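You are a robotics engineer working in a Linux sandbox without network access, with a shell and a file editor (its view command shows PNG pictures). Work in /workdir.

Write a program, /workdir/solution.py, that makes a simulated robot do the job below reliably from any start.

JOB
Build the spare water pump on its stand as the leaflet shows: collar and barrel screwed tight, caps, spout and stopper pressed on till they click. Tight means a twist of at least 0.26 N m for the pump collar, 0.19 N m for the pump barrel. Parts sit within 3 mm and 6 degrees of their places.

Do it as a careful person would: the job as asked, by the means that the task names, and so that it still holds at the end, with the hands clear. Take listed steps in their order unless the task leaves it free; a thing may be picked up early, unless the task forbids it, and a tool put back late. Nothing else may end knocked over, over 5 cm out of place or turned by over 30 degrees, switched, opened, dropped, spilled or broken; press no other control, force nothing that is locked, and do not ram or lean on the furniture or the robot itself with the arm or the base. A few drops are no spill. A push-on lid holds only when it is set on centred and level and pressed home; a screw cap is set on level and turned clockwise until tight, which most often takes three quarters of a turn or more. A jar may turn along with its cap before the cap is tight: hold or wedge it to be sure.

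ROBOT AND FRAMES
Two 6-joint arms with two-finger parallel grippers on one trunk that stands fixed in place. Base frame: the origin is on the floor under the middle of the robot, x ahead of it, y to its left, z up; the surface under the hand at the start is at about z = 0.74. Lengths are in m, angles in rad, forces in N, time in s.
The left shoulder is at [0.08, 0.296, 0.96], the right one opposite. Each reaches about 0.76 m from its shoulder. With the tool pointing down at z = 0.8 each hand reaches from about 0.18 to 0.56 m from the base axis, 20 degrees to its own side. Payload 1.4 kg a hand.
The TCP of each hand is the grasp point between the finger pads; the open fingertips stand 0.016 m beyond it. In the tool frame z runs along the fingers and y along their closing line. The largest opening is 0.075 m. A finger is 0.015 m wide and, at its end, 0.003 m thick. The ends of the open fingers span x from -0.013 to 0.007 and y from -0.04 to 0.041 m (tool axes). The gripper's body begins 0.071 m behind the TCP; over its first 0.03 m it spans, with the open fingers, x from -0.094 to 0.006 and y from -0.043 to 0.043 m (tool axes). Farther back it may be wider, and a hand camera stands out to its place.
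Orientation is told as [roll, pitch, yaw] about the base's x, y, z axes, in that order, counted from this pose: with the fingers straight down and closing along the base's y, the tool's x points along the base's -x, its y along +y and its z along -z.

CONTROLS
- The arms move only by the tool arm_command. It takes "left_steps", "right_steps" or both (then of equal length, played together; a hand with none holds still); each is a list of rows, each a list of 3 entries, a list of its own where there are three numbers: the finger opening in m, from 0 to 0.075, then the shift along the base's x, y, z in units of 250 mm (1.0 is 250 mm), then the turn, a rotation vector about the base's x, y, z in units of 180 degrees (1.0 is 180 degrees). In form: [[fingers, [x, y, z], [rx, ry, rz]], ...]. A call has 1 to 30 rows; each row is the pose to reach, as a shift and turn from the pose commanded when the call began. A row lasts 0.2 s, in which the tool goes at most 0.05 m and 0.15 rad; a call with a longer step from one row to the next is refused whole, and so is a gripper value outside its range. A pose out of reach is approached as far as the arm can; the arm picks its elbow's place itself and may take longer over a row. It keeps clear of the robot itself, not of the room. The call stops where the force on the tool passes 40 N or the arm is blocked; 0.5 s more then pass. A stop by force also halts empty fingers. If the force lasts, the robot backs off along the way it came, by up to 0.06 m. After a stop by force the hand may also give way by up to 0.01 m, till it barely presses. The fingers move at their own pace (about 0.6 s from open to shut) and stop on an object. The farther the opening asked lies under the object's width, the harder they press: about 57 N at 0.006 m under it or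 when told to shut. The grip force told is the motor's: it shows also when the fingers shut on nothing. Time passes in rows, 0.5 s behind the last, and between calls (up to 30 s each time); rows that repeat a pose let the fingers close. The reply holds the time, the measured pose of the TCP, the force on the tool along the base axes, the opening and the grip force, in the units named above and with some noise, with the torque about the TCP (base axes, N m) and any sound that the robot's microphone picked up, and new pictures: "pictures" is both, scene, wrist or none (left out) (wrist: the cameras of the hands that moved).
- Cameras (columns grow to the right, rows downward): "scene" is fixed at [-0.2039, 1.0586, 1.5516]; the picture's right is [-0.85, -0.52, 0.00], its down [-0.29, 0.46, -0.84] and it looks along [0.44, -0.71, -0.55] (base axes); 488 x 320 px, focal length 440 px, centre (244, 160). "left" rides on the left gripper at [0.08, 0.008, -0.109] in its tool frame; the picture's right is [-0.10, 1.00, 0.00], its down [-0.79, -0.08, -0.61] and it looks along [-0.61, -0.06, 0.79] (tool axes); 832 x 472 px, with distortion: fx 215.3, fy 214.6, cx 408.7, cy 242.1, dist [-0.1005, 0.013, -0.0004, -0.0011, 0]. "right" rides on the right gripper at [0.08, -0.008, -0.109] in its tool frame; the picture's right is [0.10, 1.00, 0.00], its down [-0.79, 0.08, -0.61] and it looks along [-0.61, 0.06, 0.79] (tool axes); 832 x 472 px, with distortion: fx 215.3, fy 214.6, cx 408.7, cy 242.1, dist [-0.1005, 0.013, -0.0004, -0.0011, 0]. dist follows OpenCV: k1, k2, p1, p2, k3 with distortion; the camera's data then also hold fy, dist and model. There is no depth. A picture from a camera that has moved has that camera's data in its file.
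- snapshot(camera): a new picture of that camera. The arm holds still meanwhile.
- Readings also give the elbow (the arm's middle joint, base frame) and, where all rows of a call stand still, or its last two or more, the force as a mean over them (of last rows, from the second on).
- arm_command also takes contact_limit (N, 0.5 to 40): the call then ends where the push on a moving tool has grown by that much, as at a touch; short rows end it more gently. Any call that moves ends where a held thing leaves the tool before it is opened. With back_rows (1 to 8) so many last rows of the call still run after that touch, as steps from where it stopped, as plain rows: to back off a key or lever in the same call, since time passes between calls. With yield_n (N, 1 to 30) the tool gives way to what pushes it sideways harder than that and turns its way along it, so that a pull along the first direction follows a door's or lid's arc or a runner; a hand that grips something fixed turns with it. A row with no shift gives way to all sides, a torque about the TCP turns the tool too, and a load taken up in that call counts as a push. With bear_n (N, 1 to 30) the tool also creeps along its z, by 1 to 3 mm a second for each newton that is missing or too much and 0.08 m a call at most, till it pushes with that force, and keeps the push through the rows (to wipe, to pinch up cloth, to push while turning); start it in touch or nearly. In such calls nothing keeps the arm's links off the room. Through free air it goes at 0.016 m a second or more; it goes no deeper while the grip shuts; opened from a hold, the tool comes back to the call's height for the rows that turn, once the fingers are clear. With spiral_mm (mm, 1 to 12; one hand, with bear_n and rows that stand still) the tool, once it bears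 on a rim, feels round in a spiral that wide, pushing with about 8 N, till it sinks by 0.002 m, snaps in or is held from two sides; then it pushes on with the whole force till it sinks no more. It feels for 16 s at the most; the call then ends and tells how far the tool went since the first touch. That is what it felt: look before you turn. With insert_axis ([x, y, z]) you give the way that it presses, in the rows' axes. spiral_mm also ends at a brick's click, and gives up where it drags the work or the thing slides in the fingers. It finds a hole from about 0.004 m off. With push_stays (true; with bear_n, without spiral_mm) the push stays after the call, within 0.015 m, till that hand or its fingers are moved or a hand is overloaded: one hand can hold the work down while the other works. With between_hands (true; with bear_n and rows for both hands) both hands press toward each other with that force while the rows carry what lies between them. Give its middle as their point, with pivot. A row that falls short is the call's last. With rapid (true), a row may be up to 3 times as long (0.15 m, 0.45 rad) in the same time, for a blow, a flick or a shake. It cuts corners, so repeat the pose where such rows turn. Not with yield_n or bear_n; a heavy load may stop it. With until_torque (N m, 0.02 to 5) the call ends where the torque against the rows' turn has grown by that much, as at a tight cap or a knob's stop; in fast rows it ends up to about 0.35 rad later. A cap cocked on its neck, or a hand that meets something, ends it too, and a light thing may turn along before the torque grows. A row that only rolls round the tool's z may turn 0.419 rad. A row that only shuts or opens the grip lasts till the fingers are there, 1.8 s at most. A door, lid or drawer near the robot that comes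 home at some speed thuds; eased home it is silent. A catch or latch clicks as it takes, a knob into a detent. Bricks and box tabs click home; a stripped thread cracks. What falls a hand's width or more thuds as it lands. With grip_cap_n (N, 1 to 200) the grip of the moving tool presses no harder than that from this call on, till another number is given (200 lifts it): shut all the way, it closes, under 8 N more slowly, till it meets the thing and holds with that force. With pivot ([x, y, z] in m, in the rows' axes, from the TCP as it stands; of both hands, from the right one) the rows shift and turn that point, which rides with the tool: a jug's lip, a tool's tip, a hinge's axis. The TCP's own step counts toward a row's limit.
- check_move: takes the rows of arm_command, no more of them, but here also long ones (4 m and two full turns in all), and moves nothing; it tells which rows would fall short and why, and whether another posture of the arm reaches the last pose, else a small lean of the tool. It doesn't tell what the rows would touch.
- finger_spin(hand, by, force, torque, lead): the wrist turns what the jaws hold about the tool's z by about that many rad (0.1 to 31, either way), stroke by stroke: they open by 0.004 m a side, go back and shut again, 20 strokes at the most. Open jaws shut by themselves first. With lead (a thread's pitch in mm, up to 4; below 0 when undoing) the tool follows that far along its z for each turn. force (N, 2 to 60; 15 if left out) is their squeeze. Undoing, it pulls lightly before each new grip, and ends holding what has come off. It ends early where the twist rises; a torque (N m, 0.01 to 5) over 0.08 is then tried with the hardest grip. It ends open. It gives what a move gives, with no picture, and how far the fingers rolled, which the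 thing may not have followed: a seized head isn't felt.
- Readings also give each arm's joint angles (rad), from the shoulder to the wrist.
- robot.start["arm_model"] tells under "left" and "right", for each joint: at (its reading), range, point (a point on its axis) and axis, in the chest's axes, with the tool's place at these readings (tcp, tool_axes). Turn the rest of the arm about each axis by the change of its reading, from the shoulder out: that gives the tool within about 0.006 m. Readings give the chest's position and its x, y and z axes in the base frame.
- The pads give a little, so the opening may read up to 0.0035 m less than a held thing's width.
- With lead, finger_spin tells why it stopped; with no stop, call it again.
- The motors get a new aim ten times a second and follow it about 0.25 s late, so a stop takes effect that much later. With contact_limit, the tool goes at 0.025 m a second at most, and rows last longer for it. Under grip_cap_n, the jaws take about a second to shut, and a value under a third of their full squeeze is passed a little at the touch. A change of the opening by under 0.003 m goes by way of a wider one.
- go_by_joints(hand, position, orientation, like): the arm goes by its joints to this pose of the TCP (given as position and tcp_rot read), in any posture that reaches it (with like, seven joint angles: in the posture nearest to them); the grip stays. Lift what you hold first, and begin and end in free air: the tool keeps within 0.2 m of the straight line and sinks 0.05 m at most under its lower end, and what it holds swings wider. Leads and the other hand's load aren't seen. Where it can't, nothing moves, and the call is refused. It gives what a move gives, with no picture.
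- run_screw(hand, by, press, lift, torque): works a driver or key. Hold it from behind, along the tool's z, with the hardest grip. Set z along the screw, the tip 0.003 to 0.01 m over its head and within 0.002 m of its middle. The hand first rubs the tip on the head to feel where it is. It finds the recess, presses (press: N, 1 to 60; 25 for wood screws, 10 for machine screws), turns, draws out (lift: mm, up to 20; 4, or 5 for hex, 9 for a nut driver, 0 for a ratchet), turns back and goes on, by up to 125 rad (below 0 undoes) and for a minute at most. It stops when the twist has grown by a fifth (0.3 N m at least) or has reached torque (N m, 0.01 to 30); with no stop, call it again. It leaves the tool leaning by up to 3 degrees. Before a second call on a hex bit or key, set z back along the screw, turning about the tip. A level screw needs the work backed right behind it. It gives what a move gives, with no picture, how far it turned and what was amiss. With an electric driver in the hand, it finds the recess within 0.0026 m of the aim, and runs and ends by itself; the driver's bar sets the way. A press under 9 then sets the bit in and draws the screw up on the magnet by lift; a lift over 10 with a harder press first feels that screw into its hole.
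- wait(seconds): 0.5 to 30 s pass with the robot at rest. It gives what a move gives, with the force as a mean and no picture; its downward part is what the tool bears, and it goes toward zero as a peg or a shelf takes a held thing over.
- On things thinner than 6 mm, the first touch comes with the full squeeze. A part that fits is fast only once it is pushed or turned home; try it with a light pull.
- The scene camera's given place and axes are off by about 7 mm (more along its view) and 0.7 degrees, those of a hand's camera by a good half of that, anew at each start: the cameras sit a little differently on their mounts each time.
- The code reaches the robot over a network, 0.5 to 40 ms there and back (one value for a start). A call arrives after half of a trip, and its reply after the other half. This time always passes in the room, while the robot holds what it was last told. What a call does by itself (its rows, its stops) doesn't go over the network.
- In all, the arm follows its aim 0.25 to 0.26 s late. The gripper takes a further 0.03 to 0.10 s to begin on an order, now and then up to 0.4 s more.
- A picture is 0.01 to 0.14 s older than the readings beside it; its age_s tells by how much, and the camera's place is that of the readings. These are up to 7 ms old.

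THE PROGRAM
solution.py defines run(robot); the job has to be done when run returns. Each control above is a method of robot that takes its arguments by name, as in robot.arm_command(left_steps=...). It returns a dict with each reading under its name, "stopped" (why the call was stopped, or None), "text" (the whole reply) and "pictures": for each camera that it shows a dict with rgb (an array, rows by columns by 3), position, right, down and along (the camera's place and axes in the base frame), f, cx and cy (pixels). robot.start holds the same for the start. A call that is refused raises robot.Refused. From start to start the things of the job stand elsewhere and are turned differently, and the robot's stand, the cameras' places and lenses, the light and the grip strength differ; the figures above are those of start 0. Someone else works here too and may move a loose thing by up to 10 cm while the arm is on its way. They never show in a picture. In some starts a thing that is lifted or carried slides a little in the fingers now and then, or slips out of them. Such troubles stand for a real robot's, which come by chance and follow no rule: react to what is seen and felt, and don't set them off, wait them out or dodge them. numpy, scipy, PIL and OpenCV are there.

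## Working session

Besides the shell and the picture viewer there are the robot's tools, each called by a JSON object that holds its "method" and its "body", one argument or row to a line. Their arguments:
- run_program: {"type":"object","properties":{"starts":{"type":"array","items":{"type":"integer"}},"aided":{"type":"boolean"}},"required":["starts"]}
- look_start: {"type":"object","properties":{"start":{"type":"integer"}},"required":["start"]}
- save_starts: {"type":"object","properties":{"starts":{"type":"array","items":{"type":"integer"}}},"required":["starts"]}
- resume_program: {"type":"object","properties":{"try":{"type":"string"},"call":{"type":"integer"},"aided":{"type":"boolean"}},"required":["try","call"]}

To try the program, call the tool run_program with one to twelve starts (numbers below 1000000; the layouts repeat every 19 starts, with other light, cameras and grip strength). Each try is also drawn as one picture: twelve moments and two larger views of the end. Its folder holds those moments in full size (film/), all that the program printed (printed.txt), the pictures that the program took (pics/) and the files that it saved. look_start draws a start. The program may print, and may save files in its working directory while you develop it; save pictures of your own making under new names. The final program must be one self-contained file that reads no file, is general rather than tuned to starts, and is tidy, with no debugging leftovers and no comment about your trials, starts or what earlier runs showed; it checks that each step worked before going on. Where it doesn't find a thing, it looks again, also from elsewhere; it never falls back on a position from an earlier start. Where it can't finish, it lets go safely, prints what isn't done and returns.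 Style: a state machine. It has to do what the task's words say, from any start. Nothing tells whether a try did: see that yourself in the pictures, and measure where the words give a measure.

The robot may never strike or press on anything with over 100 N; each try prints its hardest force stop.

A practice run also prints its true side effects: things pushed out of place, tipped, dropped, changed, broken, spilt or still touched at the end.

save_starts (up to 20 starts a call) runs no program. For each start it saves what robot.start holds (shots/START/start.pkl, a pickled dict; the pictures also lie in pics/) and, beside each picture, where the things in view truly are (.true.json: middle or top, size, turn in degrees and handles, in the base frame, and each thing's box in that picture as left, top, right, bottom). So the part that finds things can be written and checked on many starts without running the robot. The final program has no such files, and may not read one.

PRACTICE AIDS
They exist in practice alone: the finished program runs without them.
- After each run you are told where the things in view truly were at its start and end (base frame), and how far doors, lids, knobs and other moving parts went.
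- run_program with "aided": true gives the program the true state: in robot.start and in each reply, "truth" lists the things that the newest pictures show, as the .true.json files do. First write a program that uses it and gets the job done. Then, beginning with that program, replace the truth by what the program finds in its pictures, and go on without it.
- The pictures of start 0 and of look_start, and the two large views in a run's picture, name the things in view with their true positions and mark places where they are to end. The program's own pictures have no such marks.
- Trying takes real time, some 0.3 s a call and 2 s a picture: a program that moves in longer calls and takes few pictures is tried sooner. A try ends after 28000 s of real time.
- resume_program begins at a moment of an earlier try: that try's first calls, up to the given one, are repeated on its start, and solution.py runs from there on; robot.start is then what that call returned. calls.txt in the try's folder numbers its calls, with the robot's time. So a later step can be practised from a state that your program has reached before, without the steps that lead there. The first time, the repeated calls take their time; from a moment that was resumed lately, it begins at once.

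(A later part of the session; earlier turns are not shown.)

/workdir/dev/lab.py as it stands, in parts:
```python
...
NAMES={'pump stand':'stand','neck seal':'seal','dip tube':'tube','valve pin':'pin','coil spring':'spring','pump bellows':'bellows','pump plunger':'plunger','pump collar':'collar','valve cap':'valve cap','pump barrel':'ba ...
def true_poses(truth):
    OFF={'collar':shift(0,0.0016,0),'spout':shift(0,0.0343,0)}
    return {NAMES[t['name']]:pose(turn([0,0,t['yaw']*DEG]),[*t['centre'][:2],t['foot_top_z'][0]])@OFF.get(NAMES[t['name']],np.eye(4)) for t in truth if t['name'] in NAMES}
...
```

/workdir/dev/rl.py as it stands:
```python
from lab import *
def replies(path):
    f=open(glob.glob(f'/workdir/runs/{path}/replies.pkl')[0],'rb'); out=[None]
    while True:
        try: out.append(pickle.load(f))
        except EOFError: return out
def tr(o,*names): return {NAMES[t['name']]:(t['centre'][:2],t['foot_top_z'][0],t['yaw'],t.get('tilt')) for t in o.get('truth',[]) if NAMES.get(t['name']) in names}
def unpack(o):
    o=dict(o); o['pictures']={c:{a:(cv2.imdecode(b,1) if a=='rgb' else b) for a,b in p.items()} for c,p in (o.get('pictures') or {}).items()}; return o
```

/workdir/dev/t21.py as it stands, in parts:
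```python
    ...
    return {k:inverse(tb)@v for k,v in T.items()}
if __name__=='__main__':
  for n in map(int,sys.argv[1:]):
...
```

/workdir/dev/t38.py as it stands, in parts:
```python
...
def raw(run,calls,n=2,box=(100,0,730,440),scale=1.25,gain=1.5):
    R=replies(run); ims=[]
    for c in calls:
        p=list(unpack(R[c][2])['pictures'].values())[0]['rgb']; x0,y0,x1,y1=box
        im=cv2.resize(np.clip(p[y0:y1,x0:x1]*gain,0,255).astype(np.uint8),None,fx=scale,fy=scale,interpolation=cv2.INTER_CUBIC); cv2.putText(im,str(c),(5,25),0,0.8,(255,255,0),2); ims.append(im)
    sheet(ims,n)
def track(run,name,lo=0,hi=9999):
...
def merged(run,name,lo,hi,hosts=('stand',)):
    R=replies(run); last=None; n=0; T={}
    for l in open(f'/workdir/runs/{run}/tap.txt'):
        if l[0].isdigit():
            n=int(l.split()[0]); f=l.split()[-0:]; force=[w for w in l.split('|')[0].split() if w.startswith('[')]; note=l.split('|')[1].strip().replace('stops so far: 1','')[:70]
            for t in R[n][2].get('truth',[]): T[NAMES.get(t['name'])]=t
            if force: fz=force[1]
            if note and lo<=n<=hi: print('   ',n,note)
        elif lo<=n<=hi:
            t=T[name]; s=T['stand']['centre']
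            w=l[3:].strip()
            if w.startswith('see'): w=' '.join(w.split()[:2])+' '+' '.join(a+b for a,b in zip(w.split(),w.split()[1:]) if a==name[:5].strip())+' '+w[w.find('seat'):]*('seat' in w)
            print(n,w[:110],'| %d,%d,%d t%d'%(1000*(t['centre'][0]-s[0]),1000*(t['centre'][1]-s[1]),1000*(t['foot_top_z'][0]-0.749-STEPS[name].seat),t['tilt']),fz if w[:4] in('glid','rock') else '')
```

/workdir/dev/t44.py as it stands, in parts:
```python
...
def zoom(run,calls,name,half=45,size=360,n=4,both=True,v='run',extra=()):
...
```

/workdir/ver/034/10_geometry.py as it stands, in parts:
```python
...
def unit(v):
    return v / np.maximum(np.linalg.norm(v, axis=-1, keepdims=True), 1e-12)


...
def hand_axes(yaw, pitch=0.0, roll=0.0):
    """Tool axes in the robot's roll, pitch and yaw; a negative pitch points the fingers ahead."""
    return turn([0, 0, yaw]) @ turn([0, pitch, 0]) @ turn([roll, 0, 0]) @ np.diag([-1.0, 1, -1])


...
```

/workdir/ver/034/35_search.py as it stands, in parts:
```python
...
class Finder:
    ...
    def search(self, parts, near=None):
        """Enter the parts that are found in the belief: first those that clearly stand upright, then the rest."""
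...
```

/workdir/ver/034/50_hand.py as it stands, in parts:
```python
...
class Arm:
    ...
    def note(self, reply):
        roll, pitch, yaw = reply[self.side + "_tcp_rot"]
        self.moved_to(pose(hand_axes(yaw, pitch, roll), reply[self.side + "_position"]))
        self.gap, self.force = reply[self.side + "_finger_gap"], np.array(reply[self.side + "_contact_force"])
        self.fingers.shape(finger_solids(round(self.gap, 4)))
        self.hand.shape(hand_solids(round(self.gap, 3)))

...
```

```bash
cd /workdir/dev; cat replay.py | head -50; (python dump.py 034_start41 034_start47 034_start52 > /tmp/du1.txt 2>&1 &); (python dump.py 034_start39 034_start40 034_start51 034_start42 034_start50 > /tmp/du2.txt 2>&1 &) ; python - <<'EOF'
from t38 import *
raw('034_start41',[487,489,492,493],box=(220,60,620,360),scale=1.8)
track('034_start41','stand'); track('034_start41','plunger',380); track('034_start41','barrel',400);track('034_start41','push cap',470,560)
EOF
```

```text
import os,sys,glob,pickle,time
from lab import *
import lab
from rl import replies,unpack
class Stop(BaseException): pass
class Player:
    class Refused(Exception): pass
    def __init__(s,run,stop):
        s.R=replies(run); s.n=0; s.stop=stop; s.start=s.R[0] or None
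        f=glob.glob(f'/workdir/runs/{run}/start.pkl')
        s.start=unpack(pickle.load(open(f[0],'rb'))) if f else load_start(int(run.split('start')[1]))
    def __getattr__(s,name):
        def f(**kw):
            s.n+=1
            if s.n>s.stop or s.n>=len(s.R): raise Stop
            assert s.R[s.n][0]==name,(s.n,name,s.R[s.n][0])
            return unpack(s.R[s.n][2])
        return f
def version(v):
    G={'__name__':'v'}
    for f in sorted(glob.glob(f'/workdir/ver/{v}/*.py' if v else '/workdir/src/*.py')): exec(compile(open(f).read(),f,'exec'),G)
    return G
def rep(run,stop,hook=None,v='run'):
    G=version(run[:3] if v=='run' else v); P=Player(run,stop); job=G['Job'](P); job.G=G
    if hook: hook(job,P)
    try: job.run()
    except Stop: pass
    return job,P
def truth(P,n,*names):
    for k in range(n,0,-1):
        t=[(NAMES[t['name']],t['centre'],t['foot_top_z'][0],t['yaw'],t.get('tilt')) for t in P.R[k][2].get('truth',[]) if NAMES.get(t['name']) in names]
        if t: return k,t
1 [0.481, 0.025, 0.794] [0.749, 0.839] -94.0 0
25 [0.379, 0.01, 0.804] [0.749, 0.859] -88.0 10
26 [0.38, 0.01, 0.803] [0.749, 0.857] -88.0 9
27 [0.381, 0.01, 0.803] [0.749, 0.856] -88.0 9
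28 [0.388, 0.01, 0.794] [0.749, 0.839] -88.0 0
439 [0.387, 0.01, 0.794] [0.749, 0.839] -89.0 0
455 [0.386, 0.009, 0.794] [0.749, 0.839] -90.0 0
465 [0.379, 0.004, 0.794] [0.749, 0.839] -95.0 0
380 [0.388, 0.01, 0.906] [0.886, 0.927] 96.0 1
381 [0.388, 0.01, 0.907] [0.887, 0.927] 96.0 1
382 [0.388, 0.009, 0.906] [0.885, 0.926] 96.0 1
383 [0.388, 0.011, 0.906] [0.886, 0.926] 96.0 0
384 [0.389, 0.012, 0.906] [0.886, 0.926] 96.0 1
385 [0.387, 0.011, 0.901] [0.88, 0.921] 96.0 0
386 [0.388, 0.012, 0.899] [0.879, 0.919] 96.0 0
387 [0.388, 0.012, 0.9] [0.88, 0.92] 96.0 0
388 [0.388, 0.011, 0.899] [0.879, 0.919] 96.0 0
415 [0.387, 0.011, 0.899] [0.879, 0.919] 95.0 0
416 [0.387, 0.011, 0.899] [0.879, 0.919] 92.0 0
417 [0.388, 0.011, 0.899] [0.879, 0.919] 92.0 0
432 [0.388, 0.011, 0.899] [0.879, 0.919] 91.0 0
439 [0.387, 0.01, 0.899] [0.879, 0.919] 91.0 0
455 [0.386, 0.009, 0.899] [0.879, 0.919] 90.0 0
465 [0.379, 0.005, 0.899] [0.879, 0.919] 84.0 0
473 [0.379, 0.004, 0.899] [0.879, 0.919] 84.0 0
499 [0.38, 0.005, 0.899] [0.879, 0.919] 84.0 0
500 [0.38, 0.004, 0.899] [0.879, 0.919] 84.0 0
501 [0.38, 0.004, 0.899] [0.879, 0.919] 85.0 0
502 [0.38, 0.005, 0.899] [0.879, 0.919] 85.0 0
520 [0.38, 0.005, 0.899] [0.879, 0.919] 86.0 0
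521 [0.38, 0.005, 0.899] [0.879, 0.919] 85.0 0
522 [0.38, 0.004, 0.899] [0.879, 0.919] 85.0 0
524 [0.38, 0.005, 0.899] [0.879, 0.919] 85.0 0
541 [0.38, 0.004, 0.899] [0.879, 0.919] 85.0 0
542 [0.38, 0.005, 0.899] [0.879, 0.919] 85.0 0
544 [0.38, 0.004, 0.899] [0.879, 0.919] 86.0 0
580 [0.38, 0.005, 0.899] [0.879, 0.919] 86.0 0
582 [0.38, 0.004, 0.899] [0.879, 0.919] 86.0 0
583 [0.38, 0.004, 0.899] [0.879, 0.919] 85.0 0
584 [0.38, 0.005, 0.899] [0.879, 0.919] 85.0 0
595 [0.38, 0.004, 0.899] [0.879, 0.919] 85.0 0
598 [0.38, 0.005, 0.899] [0.879, 0.919] 85.0 0
601 [0.38, 0.005, 0.899] [0.879, 0.919] 86.0 0
620 [0.38, 0.004, 0.899] [0.879, 0.919] 86.0 0
621 [0.38, 0.005, 0.899] [0.879, 0.919] 86.0 0
647 [0.38, 0.004, 0.899] [0.879, 0.919] 86.0 0
654 [0.38, 0.004, 0.899] [0.879, 0.919] 86.0 1
655 [0.38, 0.004, 0.899] [0.879, 0.919] 86.0 0
656 [0.38, 0.004, 0.899] [0.879, 0.919] 87.0 0
657 [0.38, 0.003, 0.899] [0.879, 0.919] 86.0 0
658 [0.38, 0.004, 0.899] [0.878, 0.92] 86.0 1
659 [0.379, 0.005, 0.899] [0.879, 0.919] 86.0 0
660 [0.379, 0.004, 0.899] [0.879, 0.919] 86.0 0
678 [0.38, 0.004, 0.899] [0.879, 0.919] 86.0 0
681 [0.379, 0.004, 0.899] [0.879, 0.92] 86.0 1
682 [0.38, 0.004, 0.899] [0.879, 0.92] 86.0 1
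683 [0.379, 0.004, 0.899] [0.879, 0.919] 86.0 0
684 [0.379, 0.004, 0.899] [0.878, 0.92] 87.0 1
685 [0.38, 0.004, 0.899] [0.879, 0.919] 87.0 0
698 [0.38, 0.003, 0.899] [0.879, 0.919] 87.0 0
702 [0.379, 0.004, 0.899] [0.879, 0.919] 87.0 0
703 [0.379, 0.003, 0.899] [0.878, 0.92] 87.0 1
704 [0.379, 0.003, 0.899] [0.879, 0.919] 87.0 1
705 [0.379, 0.003, 0.899] [0.879, 0.919] 87.0 0
735 [0.38, 0.003, 0.899] [0.879, 0.919] 87.0 0
736 [0.379, 0.003, 0.899] [0.879, 0.92] 87.0 1
737 [0.378, 0.004, 0.899] [0.878, 0.92] 88.0 1
738 [0.378, 0.004, 0.899] [0.878, 0.92] 88.0 2
739 [0.379, 0.003, 0.899] [0.879, 0.919] 88.0 0
746 [0.38, 0.004, 0.899] [0.879, 0.919] 88.0 0
758 [0.38, 0.003, 0.899] [0.878, 0.919] 88.0 1
759 [0.379, 0.003, 0.899] [0.879, 0.919] 89.0 1
760 [0.38, 0.003, 0.899] [0.879, 0.919] 89.0 1
761 [0.379, 0.003, 0.899] [0.878, 0.92] 89.0 1
762 [0.379, 0.004, 0.899] [0.879, 0.919] 89.0 0
777 [0.379, 0.003, 0.899] [0.879, 0.919] 90.0 0
778 [0.38, 0.003, 0.899] [0.879, 0.919] 89.0 0
779 [0.379, 0.003, 0.899] [0.879, 0.919] 89.0 0
780 [0.379, 0.004, 0.899] [0.878, 0.92] 89.0 1
781 [0.379, 0.004, 0.899] [0.878, 0.92] 89.0 2
782 [0.38, 0.004, 0.899] [0.879, 0.919] 89.0 1
783 [0.38, 0.003, 0.899] [0.879, 0.919] 89.0 0
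813 [0.38, 0.003, 0.899] [0.879, 0.919] 89.0 1
814 [0.38, 0.003, 0.899] [0.879, 0.919] 90.0 1
815 [0.379, 0.003, 0.899] [0.879, 0.919] 90.0 1
816 [0.379, 0.003, 0.899] [0.878, 0.92] 91.0 1
817 [0.379, 0.004, 0.899] [0.878, 0.92] 91.0 1
818 [0.379, 0.003, 0.899] [0.879, 0.919] 91.0 0
825 [0.38, 0.003, 0.899] [0.879, 0.919] 91.0 0
830 [0.379, 0.003, 0.899] [0.879, 0.919] 92.0 0
831 [0.38, 0.003, 0.899] [0.879, 0.919] 92.0 0
832 [0.379, 0.003, 0.899] [0.879, 0.919] 93.0 1
835 [0.379, 0.004, 0.899] [0.878, 0.92] 93.0 2
836 [0.379, 0.004, 0.899] [0.878, 0.92] 93.0 1
837 [0.379, 0.004, 0.899] [0.879, 0.919] 93.0 0
400 [0.538, -0.401, 0.809] [0.776, 0.843] 120.0 17
401 [0.386, 0.003, 0.966] [0.941, 0.991] -156.0 0
403 [0.386, 0.004, 0.966] [0.941, 0.991] -156.0 0
405 [0.39, 0.009, 0.945] [0.919, 0.97] -156.0 1
406 [0.388, 0.01, 0.946] [0.921, 0.971] -156.0 0
409 [0.387, 0.01, 0.946] [0.921, 0.971] -156.0 0
410 [0.387, 0.011, 0.948] [0.923, 0.973] -156.0 0
411 [0.388, 0.01, 0.947] [0.922, 0.972] -155.0 0
412 [0.386, 0.01, 0.935] [0.91, 0.961] -155.0 0
413 [0.387, 0.011, 0.924] [0.899, 0.949] -155.0 0
414 [0.386, 0.01, 0.913] [0.888, 0.938] -156.0 0
415 [0.386, 0.01, 0.902] [0.877, 0.927] -156.0 0
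416 [0.387, 0.01, 0.892] [0.867, 0.917] -156.0 0
417 [0.387, 0.01, 0.883] [0.858, 0.908] -156.0 0
418 [0.388, 0.01, 0.877] [0.852, 0.902] -156.0 0
432 [0.387, 0.01, 0.876] [0.851, 0.901] 31.0 0
434 [0.388, 0.01, 0.876] [0.851, 0.901] 31.0 0
439 [0.387, 0.01, 0.874] [0.849, 0.899] -143.0 0
448 [0.387, 0.01, 0.873] [0.848, 0.898] 44.0 0
455 [0.386, 0.009, 0.871] [0.846, 0.896] -129.0 0
465 [0.379, 0.004, 0.871] [0.846, 0.896] -162.0 0
472 [0.379, 0.004, 0.871] [0.846, 0.896] -163.0 0
501 [0.379, 0.004, 0.871] [0.846, 0.896] -162.0 0
655 [0.379, 0.004, 0.871] [0.846, 0.896] -161.0 0
760 [0.379, 0.004, 0.871] [0.846, 0.896] -160.0 0
470 [0.39, -0.187, 0.758] [0.749, 0.766] -174.0 0
483 [0.39, -0.187, 0.758] [0.749, 0.767] -174.0 0
484 [0.389, -0.187, 0.791] [0.783, 0.8] -174.0 0
486 [0.389, 0.009, 0.954] [0.945, 0.963] 180.0 1
488 [0.389, 0.01, 0.954] [0.945, 0.964] 180.0 1
490 [0.389, 0.01, 0.929] [0.919, 0.938] 179.0 1
491 [0.388, 0.009, 0.928] [0.919, 0.937] 179.0 1
493 [0.388, 0.01, 0.928] [0.919, 0.937] 179.0 1
494 [0.389, 0.011, 0.931] [0.922, 0.94] 179.0 1
495 [0.388, 0.01, 0.931] [0.921, 0.94] 180.0 1
496 [0.387, 0.011, 0.93] [0.921, 0.939] 180.0 1
497 [0.388, 0.011, 0.928] [0.918, 0.938] 180.0 2
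501 [0.388, 0.009, 0.928] [0.919, 0.938] 180.0 1
502 [0.389, 0.01, 0.928] [0.919, 0.938] 180.0 2
504 [0.39, 0.011, 0.959] [0.949, 0.969] 179.0 2
505 [0.39, 0.011, 0.959] [0.949, 0.969] 180.0 2
506 [0.389, 0.01, 0.956] [0.946, 0.965] 180.0 2
508 [0.389, 0.01, 0.955] [0.946, 0.965] 180.0 2
510 [0.387, 0.01, 0.929] [0.92, 0.938] 180.0 1
511 [0.387, 0.01, 0.931] [0.922, 0.94] 180.0 1
514 [0.388, 0.011, 0.93] [0.921, 0.939] 180.0 1
517 [0.388, 0.012, 0.928] [0.918, 0.938] 180.0 2
518 [0.388, 0.012, 0.928] [0.918, 0.938] -180.0 2
519 [0.388, 0.011, 0.928] [0.919, 0.938] -180.0 2
520 [0.388, 0.01, 0.928] [0.919, 0.938] 180.0 1
521 [0.388, 0.011, 0.928] [0.918, 0.938] -180.0 2
522 [0.39, 0.008, 0.928] [0.918, 0.938] 180.0 1
523 [0.39, 0.008, 0.928] [0.918, 0.937] 180.0 1
524 [0.391, 0.009, 0.96] [0.95, 0.97] 180.0 2
526 [0.39, 0.008, 0.956] [0.946, 0.966] 180.0 2
528 [0.39, 0.009, 0.956] [0.946, 0.966] 180.0 2
530 [0.388, 0.009, 0.929] [0.919, 0.938] 180.0 2
531 [0.388, 0.009, 0.929] [0.92, 0.939] 180.0 2
534 [0.388, 0.01, 0.932] [0.922, 0.942] 180.0 2
535 [0.388, 0.011, 0.929] [0.92, 0.939] 180.0 2
536 [0.388, 0.011, 0.932] [0.923, 0.942] 180.0 2
539 [0.388, 0.011, 0.932] [0.922, 0.942] -180.0 2
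540 [0.387, 0.01, 0.931] [0.922, 0.941] -180.0 2
541 [0.387, 0.011, 0.929] [0.92, 0.939] 180.0 1
542 [0.388, 0.011, 0.928] [0.918, 0.938] -180.0 2
543 [0.388, 0.012, 0.928] [0.918, 0.938] -179.0 2
544 [0.389, 0.01, 0.928] [0.918, 0.939] -180.0 3
545 [0.388, 0.011, 0.928] [0.918, 0.939] -180.0 3
546 [0.388, 0.01, 0.928] [0.918, 0.938] -180.0 2
547 [0.389, 0.01, 0.928] [0.918, 0.938] -180.0 2
548 [0.39, 0.011, 0.959] [0.948, 0.969] -180.0 3
549 [0.389, 0.011, 0.958] [0.948, 0.969] -180.0 3
550 [0.339, -0.149, 0.792] [0.783, 0.801] 172.0 1
551 [0.338, -0.149, 0.792] [0.783, 0.801] 172.0 1
552 [0.341, -0.151, 0.764] [0.754, 0.773] 172.0 1
553 [0.343, -0.151, 0.758] [0.749, 0.768] 172.0 2
555 [0.343, -0.151, 0.758] [0.749, 0.766] 172.0 0
```

View /workdir/v/a.png

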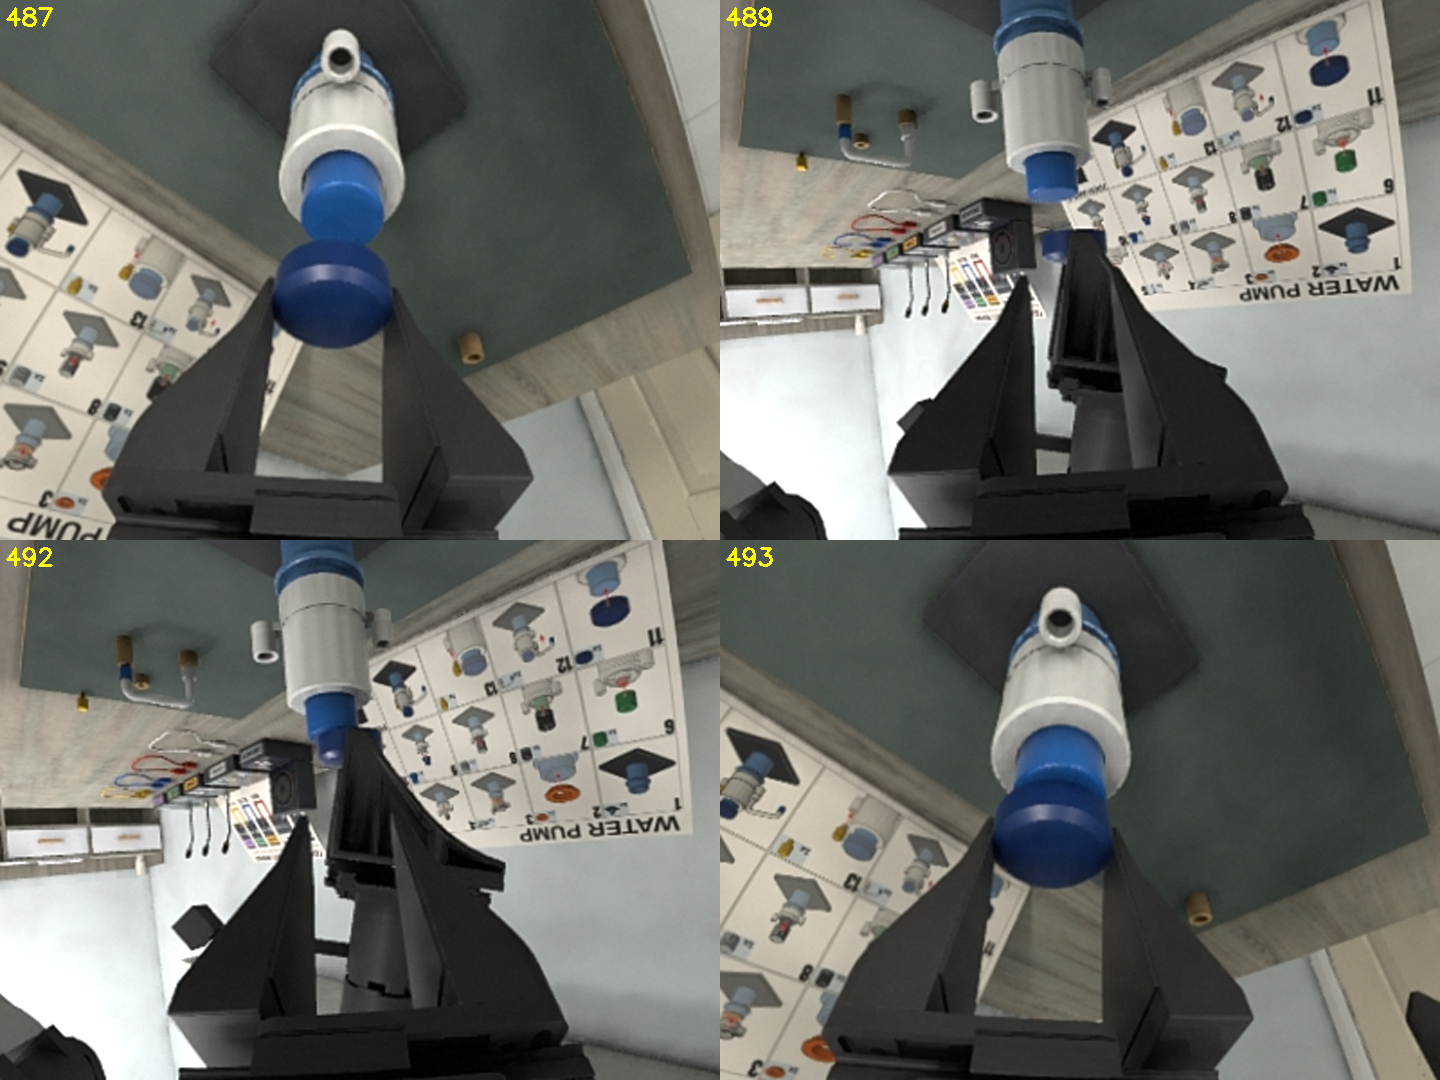

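```bash
cd /workdir/dev; grep -n "" ../runs/034_start41/tap.txt | awk -F: '{print $0}' | sed 's/^[0-9]*://' | awk '/^[0-9]/{n=$1} n>=444&&n<=476' | grep -v "camer=" | cut -c1-210; python - <<'EOF'
from t38 import *
R=replies('034_start41')
print([t for t in R[473][2]['truth'] if 'barrel' in t['name'] or 'stand' in t['name']])
EOF
```

```text
## see l finge 0.54 plung 0.80 colla 0.88 barre 0.85 stand 0.18  seat(0.1,0.2,3.5) t0.2
445 left_=13 [0.3849,0.0078,0.8988] [1.1,-1.2,0.2] [0.05,0.01,0.0] 0.0736 | 
446 left_=13 [0.3854,0.0073,0.8989] [-0.3,0.2,0.0] [0.0,0.02,0.0] 0.0736 | 
## settle (-0.5,0.2,-1.4) lag (0.3,-0.8,3.2)
447 left_=3 grip_=50 [0.3857,0.0072,0.8989] [1.3,-0.8,0.2] [0.04,0.15,-0.02] 0.0538 | 
448 left_=29 until=0.3 [0.3877,0.0047,0.8967] [4.3,-4.9,6.4] [0.27,0.64,0.09] 0.0538 | 
449 left_=2 [0.3875,0.0049,0.8971] [2.2,-2.4,0.5] [0.14,0.29,0.02] 0.0538 | 
450 left_=3 [0.3877,0.005,0.897] [0.8,-0.3,0.4] [-0.04,0.02,0.02] 0.074 | 
## STATE screw barrel
451 left_=26 [0.3843,0.0073,0.8931] [5.3,-3.8,-0.2] [0.0,0.08,-0.07] 0.074 | 
## see l finge 0.59 plung 0.82 colla 0.88 barre 0.81 stand 0.21  seat(0.1,0.2,2.4) t0.2
453 left_=13 [0.3862,0.0072,0.8985] [2.1,-1.6,0.4] [0.04,0.0,0.01] 0.074 | 
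## settle (-0.2,-0.5,-0.4) lag (0.4,-0.6,3.4)
454 left_=3 grip_=50 [0.3859,0.0073,0.8984] [1.9,-1.4,0.8] [0.01,0.03,0.01] 0.0535 | 
455 left_=29 until=0.3 [0.3874,0.0048,0.8965] [0.8,-3.7,5.4] [-0.15,0.05,0.07] 0.0535 | 
456 left_=2 [0.3865,0.0042,0.897] [0.6,-0.8,0.3] [-0.12,0.1,0.02] 0.0535 | 
457 left_=3 [0.3866,0.0043,0.8969] [0.2,-0.6,0.2] [-0.01,0.03,-0.03] 0.0735 | 
## STATE screw barrel
458 left_=25 [0.3837,0.0082,0.8925] [-2.0,1.4,-1.1] [-0.03,-0.04,-0.01] 0.0735 | 
459 left_=1 [0.3844,0.0079,0.8933] [3.8,-2.5,-0.3] [0.03,0.06,-0.04] 0.0735 | 
## see l finge 0.57 plung 0.83 colla 0.82 barre 0.79 stand 0.19  seat(0.1,0.1,1.1) t0.3
461 left_=13 [0.385,0.0073,0.8961] [-2.1,1.7,-0.5] [-0.02,-0.01,0.03] 0.0735 | 
462 left_=13 [0.3845,0.0075,0.896] [1.1,-0.8,-1.4] [0.02,-0.01,0.02] 0.0735 | 
463 left_=13 [0.3853,0.0069,0.8972] [1.6,-0.9,1.2] [0.05,0.04,0.02] 0.0735 | 
## settle (0.2,0.2,-0.4) lag (0.5,-1.3,5.0)
464 left_=3 grip_=50 [0.385,0.0072,0.8973] [0.5,-0.6,-0.2] [-0.11,-0.22,0.0] 0.0533 | 
465 left_=29 until=0.3 [0.3804,0.0035,0.8969] [3.7,-2.8,2.2] [0.06,0.03,-0.06] 0.0533 | stopped in row 7 (left hand): the torque grew by the amount asked; the commanded pose is now the measured one
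466 left_=1 [0.3803,0.0035,0.8969] [0.7,-0.9,0.4] [0.06,0.07,0.04] 0.0533 | 
467 left_=3 [0.3805,0.0036,0.897] [2.1,-1.0,0.4] [0.01,0.0,-0.01] 0.0731 | 
## STATE screw barrel
468 left_=26 [0.3841,0.0071,0.8955] [6.1,-4.4,0.9] [-0.01,0.07,-0.04] 0.0731 | 
## see l finge 0.58 plung 0.24 colla 0.36 barre 0.24 stand 0.06  seat(0.0,0.0,0.6) t0.3
470 left_=13 [0.3852,0.0071,0.8967] [0.3,-0.3,-0.3] [-0.01,-0.02,0.01] 0.0731 | 
## settle (-0.7,0.1,-0.0) lag (0.8,-1.3,5.0)
471 left_=3 grip_=50 [0.383,0.009,0.8964] [0.9,-0.6,0.7] [0.02,0.0,-0.04] 0.0533 | 
472 left_=29 until=0.44999999999999996 [0.3831,0.0094,0.8963] [-0.2,-0.6,-0.4] [-0.11,-0.19,-0.05] 0.053 | stopped in row 3 (left hand): the torque grew by the amount asked; the commanded pose is now the measur
473 left_=1 [0.3833,0.0092,0.8965] [0.9,-0.9,0.8] [-0.08,-0.18,0.02] 0.053 | 
474 left_=3 [0.3833,0.0094,0.8964] [1.2,-0.4,-0.2] [0.03,0.0,-0.01] 0.0729 | 
475 left_=9 [0.3844,0.0085,0.9264] [0.0,0.3,-0.1] [0.01,0.02,-0.02] 0.0729 | 
## STATE check barrel
## see l finge 0.59 plung 0.23 stand 0.06 colla 0.34 barre 0.26  seat(0.0,0.0,0.6) t0.3
## PRINT The barrel is in place.
[{'name': 'pump stand', 'centre': [0.379, 0.004, 0.794], 'size': [0.14, 0.12, 0.09], 'yaw': -95.0, 'tilt': 0, 'foot_top_z': [0.749, 0.839]}, {'name': 'pump barrel', 'centre': [0.379, 0.004, 0.871], 'size': [0.055, 0.055, 0.05], 'yaw': -163.0, 'tilt': 0, 'foot_top_z': [0.846, 0.896]}]
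```

```bash
cd /workdir/dev; cat > t58.py <<'EOF'
from replay import *
def both(run,name,lo,hi):
    """believed vs true offset at each mark"""
    R=replies(run); n=0; T={}; host=STEPS[name].host
    for l in open(f'/workdir/runs/{run}/tap.txt'):
        if l[0].isdigit():
            n=int(l.split()[0]); force=[w for w in l.split('|')[0].split() if w.startswith('[')]
            for t in R[n][2].get('truth',[]): T[NAMES.get(t['name'])]=t
            if force: fz=force[1]
        elif lo<=n<=hi and l.split()[1] in('see','glide','rock','PRINT','take'):
            t=T[name]; s=T['stand']['centre']; w=l[3:].strip(); w=w.replace('finge','f').replace('0.','.')
            if 'inhand' in w and not w.startswith('see'): w=w[:w.find('inhand')]
            print(n,w[:150],'| %d,%d,%d t%d'%(1000*(t['centre'][0]-s[0]),1000*(t['centre'][1]-s[1]),1000*(t['foot_top_z'][0]-0.749-STEPS[name].seat),t['tilt']))
if __name__=='__main__': both(sys.argv[1],sys.argv[2],int(sys.argv[3]),int(sys.argv[4]))
EOF
python t58.py 034_start39 spring 236 266; echo; python t58.py 034_start40 spring 240 268;  python - <<'EOF'
from t38 import *
track('034_start39','stand');track('034_start39','valve cap',225,310);track('034_start40','stand')
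EOF
```

```text
236 see r f .84 spout .86 colla .63 stand .30 valve .53 bello .90 push  .56  seat(-.2,.1,-.1) t.2 | 195,410,-97 t0
236 PRINT The valve cap is in place. | 195,410,-97 t0
238 take sprin:L0 open 18 cost .1 | 195,410,-97 t0
240 see l f .62 sprin .63 | 195,410,-97 t0
245 see l f .57 sprin .42  inhand(-.9,.1,12.0) p-.9 | 193,409,-71 t1
247 see l f .31 colla .85 stand .23 valve .46 sprin .40 holde .31 spout .67  seat(.4,.5,45.0) t1.0 inhand(-1.2,.1,12.8) p-.7 | -1,0,47 t2
250 see r f .68 colla .71 stand .37 valve .38 sprin .24  seat(-.2,.3,45.2) t.9 inhand(-1.2,.1,12.8) p-.7 | -2,0,48 t2
253 see r f .69 colla .70 stand .36 valve .47 sprin .30  seat(.2,-.2,3.3) t.2 inhand(-1.2,.1,12.8) p-.7 | -2,-1,33 t1
254 see l f .43 colla .78 stand .22 valve .27 sprin .38 holde .14 spout .62  seat(.2,-.7,29.9) t.3 inhand(-1.3,.1,12.9) p-.6 | -2,-1,33 t1
258 glide  seat(-.3,-.6,24.0) t.3  | -3,0,26 t1
259 glide  seat(.2,-.9,23.4) t.8  | -2,0,26 t1
260 rock  seat(.2,-.1,23.6) t.7  | -3,0,26 t1
261 rock  seat(.3,.3,23.2) t1.0  | -3,0,26 t1
262 rock  seat(.4,.3,23.4) t.7  | -3,0,26 t1
263 rock  seat(.2,-.1,23.4) t.7  | -3,0,26 t1
263 PRINT Setback: the spring doesn't go in. | -3,0,26 t1

240 see l f .58 push  .47 sprin .44 colla .56 stand .35  inhand(-1.1,-.0,13.1) p-1.2 | -110,403,-66 t0
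242 see l f .43 colla .78 stand .16 valve .69 sprin .40 holde .35 plung .70  seat(4.2,4.6,5.2) t1.6 inhand(-1.0,.1,13.1) p-1.5 | 3,1,51 t1
244 see r f .91 colla .63 stand .44 valve .40 sprin .18 bello .85  seat(4.4,4.1,5.0) t1.6 inhand(-1.0,.1,13.1) p-1.5 | 3,0,51 t1
247 see r f .92 colla .63 stand .43 valve .45 sprin .36 bello .87  seat(-1.1,1.2,27.1) t.7 inhand(-.9,.2,12.8) p-1.6 | -2,-2,26 t1
248 see l f .32 colla .78 stand .17 valve .14 sprin .41 holde .37 plung .69  seat(-1.5,.9,26.8) t.4 inhand(-.9,.2,12.8) p-1.5 | -2,-2,26 t1
252 see r f .91 colla .62 stand .43 valve .37 sprin .37 bello .88  seat(-.9,.8,29.3) t.2 inhand(-.9,.2,12.8) p-1.5 | -2,-2,28 t1
253 see l f .32 colla .76 stand .17 valve .17 sprin .38 holde .40 plung .68  seat(-1.2,.4,28.8) t.1 inhand(-.9,.2,12.8) p-1.5 | -2,-2,28 t1
257 see r f .92 colla .62 stand .45 valve .41 sprin .35 bello .89  seat(-.2,-.4,3.2) t.2 inhand(-.9,.2,12.8) p-1.5 | -1,-3,30 t1
258 see l f .32 colla .75 stand .19 valve .18 sprin .36 holde .44 plung .68  seat(-.5,-.6,3.4) t.1 inhand(-.9,.2,12.8) p-1.6 | -1,-3,30 t1
262 glide  seat(-.8,.4,26.5) t.3  | -2,-3,26 t1
263 glide  seat(-.6,-.2,26.0) t.9  | -2,-3,26 t1
264 rock  seat(-1.1,-1.1,26.1) t.5  | -1,-3,26 t1
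265 rock  seat(-.5,-1.5,26.2) t.6  | -1,-3,26 t1
266 rock  seat(-1.2,-1.8,26.0) t.7  | -1,-3,26 t1
267 rock  seat(-1.2,-1.9,26.3) t.9  | -2,-3,26 t1
267 PRINT Setback: the spring doesn't go in. | -2,-3,26 t1
1 [0.273, 0.069, 0.794] [0.749, 0.839] 52.0 0
225 [0.272, 0.068, 0.882] [0.871, 0.894] -101.0 1
226 [0.272, 0.068, 0.872] [0.861, 0.884] -101.0 0
227 [0.272, 0.068, 0.863] [0.851, 0.874] -101.0 0
230 [0.272, 0.068, 0.862] [0.851, 0.874] -101.0 0
231 [0.272, 0.068, 0.861] [0.85, 0.873] -101.0 0
232 [0.272, 0.068, 0.862] [0.85, 0.873] -101.0 0
258 [0.273, 0.068, 0.862] [0.85, 0.873] -99.0 0
259 [0.274, 0.068, 0.862] [0.85, 0.874] -99.0 1
260 [0.274, 0.068, 0.862] [0.85, 0.873] -98.0 0
261 [0.274, 0.069, 0.862] [0.85, 0.873] -98.0 0
262 [0.274, 0.069, 0.862] [0.85, 0.873] -99.0 0
263 [0.273, 0.069, 0.862] [0.85, 0.873] -100.0 0
280 [0.273, 0.068, 0.862] [0.85, 0.873] -100.0 0
282 [0.274, 0.068, 0.862] [0.85, 0.873] -100.0 0
283 [0.274, 0.068, 0.862] [0.85, 0.873] -99.0 0
284 [0.274, 0.069, 0.862] [0.85, 0.873] -99.0 0
285 [0.274, 0.068, 0.862] [0.85, 0.873] -99.0 0
305 [0.274, 0.068, 0.862] [0.85, 0.873] -100.0 0
307 [0.273, 0.068, 0.862] [0.85, 0.873] -101.0 0
1 [0.348, 0.017, 0.794] [0.749, 0.839] -21.0 0
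265 [0.348, 0.016, 0.794] [0.749, 0.839] -21.0 0
395 [0.348, 0.017, 0.794] [0.749, 0.839] -21.0 0
423 [0.348, 0.017, 0.794] [0.749, 0.839] -22.0 0
477 [0.348, 0.016, 0.794] [0.749, 0.839] -22.0 0
538 [0.348, 0.017, 0.794] [0.749, 0.839] -22.0 0
539 [0.348, 0.016, 0.794] [0.749, 0.839] -22.0 0
```

```bash
cd /workdir/dev; cat /tmp/du1.txt /tmp/du2.txt; cat t44.py; sed -n 1,60p lab.py
```

```text
from t38 import *
def zoom(run,calls,name,half=45,size=360,n=4,both=True,v='run',extra=()):
    got={}
    def hook(job,P):
        st=job.cell.study
        def study(arm,view,*a,**k):
            r=st(arm,view,*a,**k)
            if P.n in calls:
                b=job.cell.parts[name]; c=np.rint(view.pixels(carry(b.pose(),b.middle))); box=(c[0]-half,c[1]-half,c[0]+half,c[1]+half)
                ims=[draw(view,B,job.cell.things()+job.cell.own(),scale=size/2/half,gain=1.3,box=box) for B in ([],job.cell.things()+[x.fingers for x in job.cell.arms])]
                cv2.putText(ims[0],str(P.n),(5,25),0,0.8,(255,0,0),2); got[P.n]=ims if both else ims[1:]
            return r
        job.cell.study=study
    job,P=rep(run,max(calls),hook,v); sheet([i for p in got.values() for i in p],n); return job,P
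if __name__=='__main__':
    job,P=zoom('031_start31',[551,553,555,558],'stopper')
    for n in('stand','collar','spout'): print(n,np.degrees(heading(job.cell.parts[n].pose()[:,0])),job.cell.parts[n].place(),truth(P,558,n))
    c=job.cell.parts['collar']; print(np.sqrt(job.cell.belief.spread.diagonal()[c.slot]))
import glob,pickle,sys,time
for _f in sorted(glob.glob('/workdir/src/*.py')): exec(compile(open(_f).read(),_f,'exec'))
np.set_printoptions(precision=4,suppress=True,linewidth=200)
NAMES={'pump stand':'stand','neck seal':'seal','dip tube':'tube','valve pin':'pin','coil spring':'spring','pump bellows':'bellows','pump plunger':'plunger','pump collar':'collar','valve cap':'valve cap','pump barrel':'barrel','push cap':'push cap','vent stopper':'stopper','pump board':'board','pump spout':'spout'}
def true_poses(truth):
    OFF={'collar':shift(0,0.0016,0),'spout':shift(0,0.0343,0)}
    return {NAMES[t['name']]:pose(turn([0,0,t['yaw']*DEG]),[*t['centre'][:2],t['foot_top_z'][0]])@OFF.get(NAMES[t['name']],np.eye(4)) for t in truth if t['name'] in NAMES}
class Fake:
    def __init__(s,start): s.start=start
def load_start(n): return pickle.load(open(f'/workdir/shots/{n}/start.pkl','rb'))
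def draw(view,bodies,others=None,scale=3,gain=1.5,box=None):
    im=np.clip(view.image*gain,0,255).astype(np.uint8)
    O=[view.outline(b,others or bodies) for b in bodies]
    if box is None: box=(0,0,im.shape[1],im.shape[0])
    x0,y0,x1,y1=map(int,box)
    im=cv2.warpAffine(im,np.array([[scale,0,(0.5-x0)*scale-0.5],[0,scale,(0.5-y0)*scale-0.5]],float),(int((x1-x0)*scale),int((y1-y0)*scale)),flags=cv2.INTER_CUBIC)
    for o in O:
        for p in o.pixels:
            q=((p-[x0,y0]+0.5)*scale-0.5)
            cv2.circle(im,(int(q[0]*16),int(q[1]*16)),12,(255,0,255),-1,cv2.LINE_AA,4)
    return im
def crop(view,body,bodies,size=300,half=None,gain=1.5):
    c=carry(body.pose(),body.middle);p=view.pixels(c);half=int(half or 1.15*body.size*view.focal[0]/np.linalg.norm(c-view.camera.place())+4)
    p=np.rint(p)
    return cv2.resize(draw(view,bodies,scale=size/2/half,box=(p[0]-half,p[1]-half,p[0]+half,p[1]+half),gain=gain),(size,size))
def sheet(ims,n,path='/workdir/v/a.png'):
    ims=list(ims)
    while len(ims)%n: ims.append(ims[0]*0)
    cv2.imwrite(path,np.vstack([np.hstack(ims[i:i+n]) for i in range(0,len(ims),n)])[...,::-1])
def see(cell,A,bodies=None):
    v=A.look(); B=[b for b in cell.parts.values() if b.known]
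    vis=[b for b in sorted(bodies or B,key=lambda b:-b.size) if v.covers(b.place()) and (bodies or v.pixels(b.place())[1]<215)]
    ok=[b for b in vis if v.locate(b,B)]
    v.agreed=v.fit(ok,B) if ok else {}
    return v
def aided(robot):
    cell=Cell(robot); TP=true_poses(robot.start['truth'])
    for n,b in cell.parts.items():
        if n in TP: b.put(None,TP[n],doubt(0.4,0.3,0.05,0.5)); b.known=True
    B=[b for b in cell.parts.values() if b.known]
    for A in cell.arms.values():
        v=View(robot.start['pictures'][A.side],A.camera)
        vis=[b for b in sorted(B,key=lambda b:-b.size) if v.covers(b.place()) and v.pixels(b.place())[1]<215]
        ok=[b for b in vis if v.locate(b,B)]
        if ok: v.fit(ok,B)
    return cell
def at(x,y,z,yaw=0,pitch=0,roll=0): return pose(hand_axes(yaw,pitch,roll),[x,y,z])
def bearing(A,p): return heading(np.array(p[:2])-A.kinematics.base[:2])
def facing(A,p,z,dyaw=0,pitch=0): return at(p[0],p[1],z,bearing(A,p)+dyaw,pitch)
def up(T,h): return shift(z=h)@T
def best_yaw(cell,A,b,z,pitch=0,half=0.03,span=1.6):
    p=b.place(); best=None
    for d in np.arange(-span,span+0.01,0.2):
        T=facing(A,p,z,d,pitch)
        if min(A.kinematics.room(T),A.kinematics.room(up(T,0.06)))<0.05: continue
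        pts=carry(T,[(x,s*(half+0.004),0) for x in(-0.04,-0.02,0,0.006) for s in(-1,1)])
        c=min([np.linalg.norm(pts[:,:2]-o.place()[:2],axis=1).min()-o.size*0.75 for o in cell.parts.values() if o is not b and o.known])
        sc=min(c,0.015)-0.003*abs(d)
        if best is None or sc>best[0]: best=(sc,d)
    return facing(A,p,z,best[1],pitch)
```

```bash
cd /workdir/dev; python - <<'EOF'
from t44 import *
zoom('034_start39',[245,247,250,253],'spring',half=42)
EOF
cat /tmp/du1.txt /tmp/du2.txt
```

```text
The seal is in place.
The collar is in place.
The tube is in place.
The spring was not at its place; found it again.
The pin is in place.
The valve cap is in place.
```

View /workdir/v/a.png

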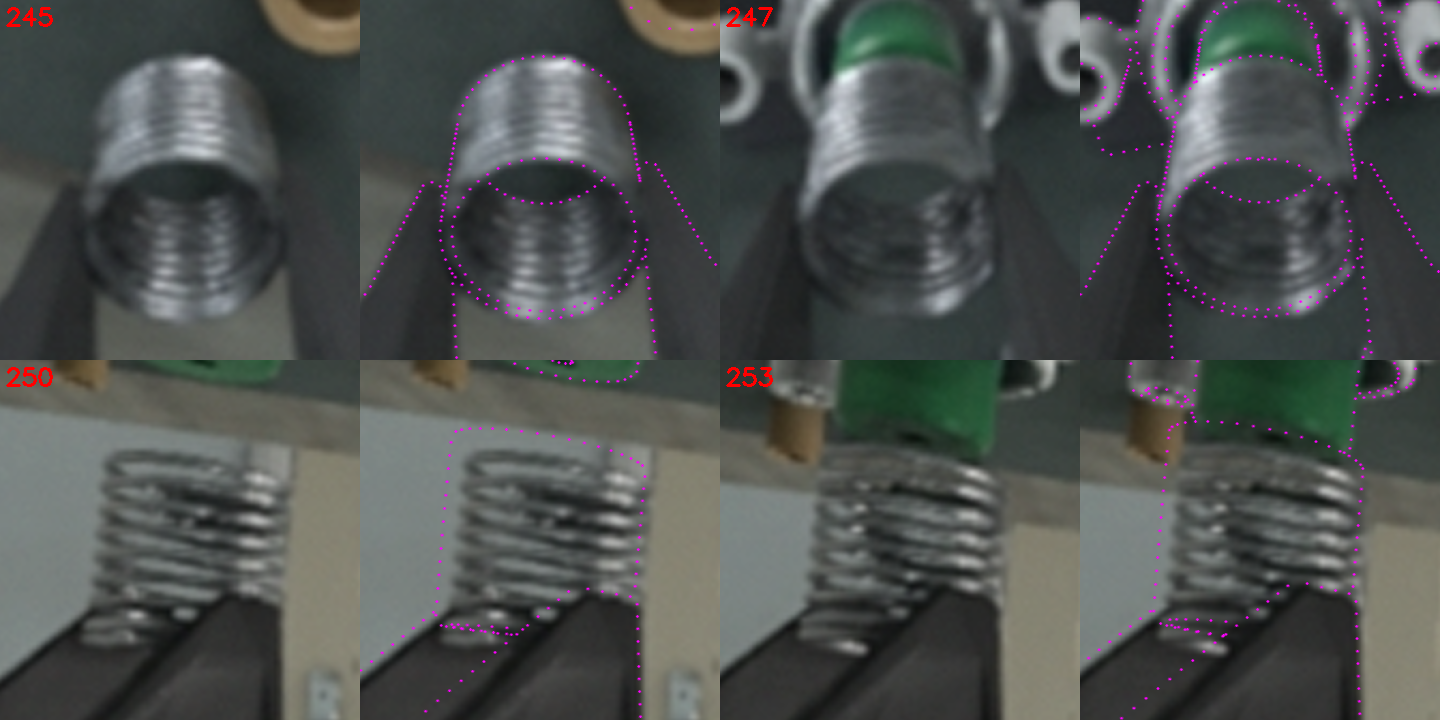

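```bash
cd /workdir/dev; cat > t59.py <<'EOF'
from replay import *
from collections import defaultdict
S=defaultdict(list)
for run in sorted(sum((glob.glob(f'/workdir/runs/{b}_*') for b in sys.argv[1:]),[])):
    run=run.split('/')[-1]; R=replies(run); n=0; T={}; name=None; last=None; first=set(); rot={}
    for l in open(f'/workdir/runs/{run}/tap.txt'):
        if l[0].isdigit():
            n=int(l.split()[0])
            for t in R[n][2].get('truth',[]): T[NAMES.get(t['name'])]=t
            for s in('left','right'):
                if s+'_tcp_rot' in R[n][2]: rot[s]=R[n][2][s+'_tcp_rot']
            continue
        w=l.split()
        if w[1]=='take': side='left' if ':L' in l else 'right'
        if w[1]=='STATE': name=' '.join(w[3:]) if w[2]=='fit' else None; last=None
        if name and w[1]=='see' and 'seat(' in l and name not in first:
            b=np.array(eval(re.search(r'seat(\(.*?\))',l)[1])); ih=eval(re.search(r'inhand(\(.*?\))',l)[1])
            TP=true_poses([T[k] for k in (name,'stand','collar') if k in T])
            seat=TP['collar']@SOCKETS[name] if name in SOCKETS else TP['stand']
            t=1000*np.r_[(TP[name]-seat)[:2,3],TP[name][2,3]-0.749-STEPS[name].seat]
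            r,p,y=rot[side]; X=hand_axes(y,p,r); f=unit(X[:,1]*[1,1,0]); x=np.cross(f,-UP)
            x*=np.sign(x@X[:,0]); e=b-t
            last=(e@x,e@f,e[2],ih[0],ih[2],run[-2:])
        if name and w[1]=='glide' and last and name not in first: S[name].append(last); first.add(name)
for name in STEPS:
    if S[name]:
        A=np.array([r[:5] for r in S[name]]); print('%-10s n%d mean'%(name,len(A)),np.median(A,0).round(1),'sd',(1.48*np.median(abs(A-np.median(A,0)),0)).round(1),' '.join('%s(%.1f,%.1f,%.1f)'%(r[5],*r[:3]) for r in S[name] if np.hypot(*r[:2])>1.9 or abs(r[2])>2.5))
EOF
python t59.py 033 034
```

```text
seal       n24 mean [ 0.1  0.2  0.9  0.2 10.8] sd [0.5 0.6 0.6 1.  1.3] 
collar     n24 mean [-0.   0.3  0.9 -0.8 10.5] sd [0.7 0.7 0.7 0.9 1.5] 
tube       n24 mean [0.3 0.2 1.  0.4 9.9] sd [0.5 0.4 0.2 1.  1. ] 33(-6.4,0.9,0.5)
pin        n24 mean [0.3 0.2 1.4 0.  9.6] sd [0.3 0.8 0.5 1.  0.8] 
valve cap  n24 mean [ 0.5  0.2  0.4  0.1 10.4] sd [0.6 0.6 0.4 0.6 0.7] 
spring     n24 mean [-1.3  0.6 -0.7 -0.8 12.8] sd [1.7 0.5 2.2 1.4 1.7] 24(-3.8,0.7,-3.8) 28(-2.2,0.1,-2.7) 33(-2.7,0.7,0.0) 35(-2.3,0.4,-2.5) 36(-3.6,1.0,-3.5) 39(-1.3,1.8,-3.1) 40(-2.1,1.3,0.4) 41(-3.0,-0.0,-2.8) 47(2.7,1.0,7.0) 48(-2.6,0.6,-2.8) 52(-6.2,1.1,-0.5) 53(-1.7,1.5,-1.5)
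bellows    n24 mean [-0.7  0.   0.9 -0.1  9.9] sd [0.8 0.5 0.7 0.7 1.6] 30(-1.0,-0.4,2.8) 37(0.3,0.3,2.6) 40(-2.6,-0.3,1.2) 47(-1.0,-0.1,8.1) 51(-1.7,0.8,0.9) 52(-1.8,-1.2,0.7) 53(-1.9,0.4,0.4)
plunger    n24 mean [ 0.6  0.1  0.8 -0.2  9.8] sd [0.7 0.7 0.3 0.7 1.2] 
barrel     n24 mean [-0.3 -0.   0.4 -0.  10. ] sd [0.7 0.4 0.4 0.9 1.1] 51(1.9,0.5,-0.5)
push cap   n24 mean [-0.4 -0.3  0.2 -0.4 10.4] sd [0.8 0.6 0.6 1.3 1.3] 37(1.7,1.1,0.2) 41(10.7,-0.3,0.1) 50(0.3,-6.1,-0.6) 51(-3.0,-0.0,-0.2)
spout      n23 mean [-0.1  0.2  0.3 -2.1 26.1] sd [1.1 0.4 0.4 1.6 3.6] 50(-5.1,-0.2,-1.0)
stopper    n23 mean [-0.  -0.2  0.7  0.5 10.5] sd [1.  0.8 0.9 1.2 1.5] 27(0.5,3.1,0.1) 37(-2.4,-0.3,0.7) 39(-1.6,0.7,-5.4) 44(-1.7,-0.9,0.8) 50(-3.3,-0.6,0.7) 53(-1.9,-0.6,1.5)
```

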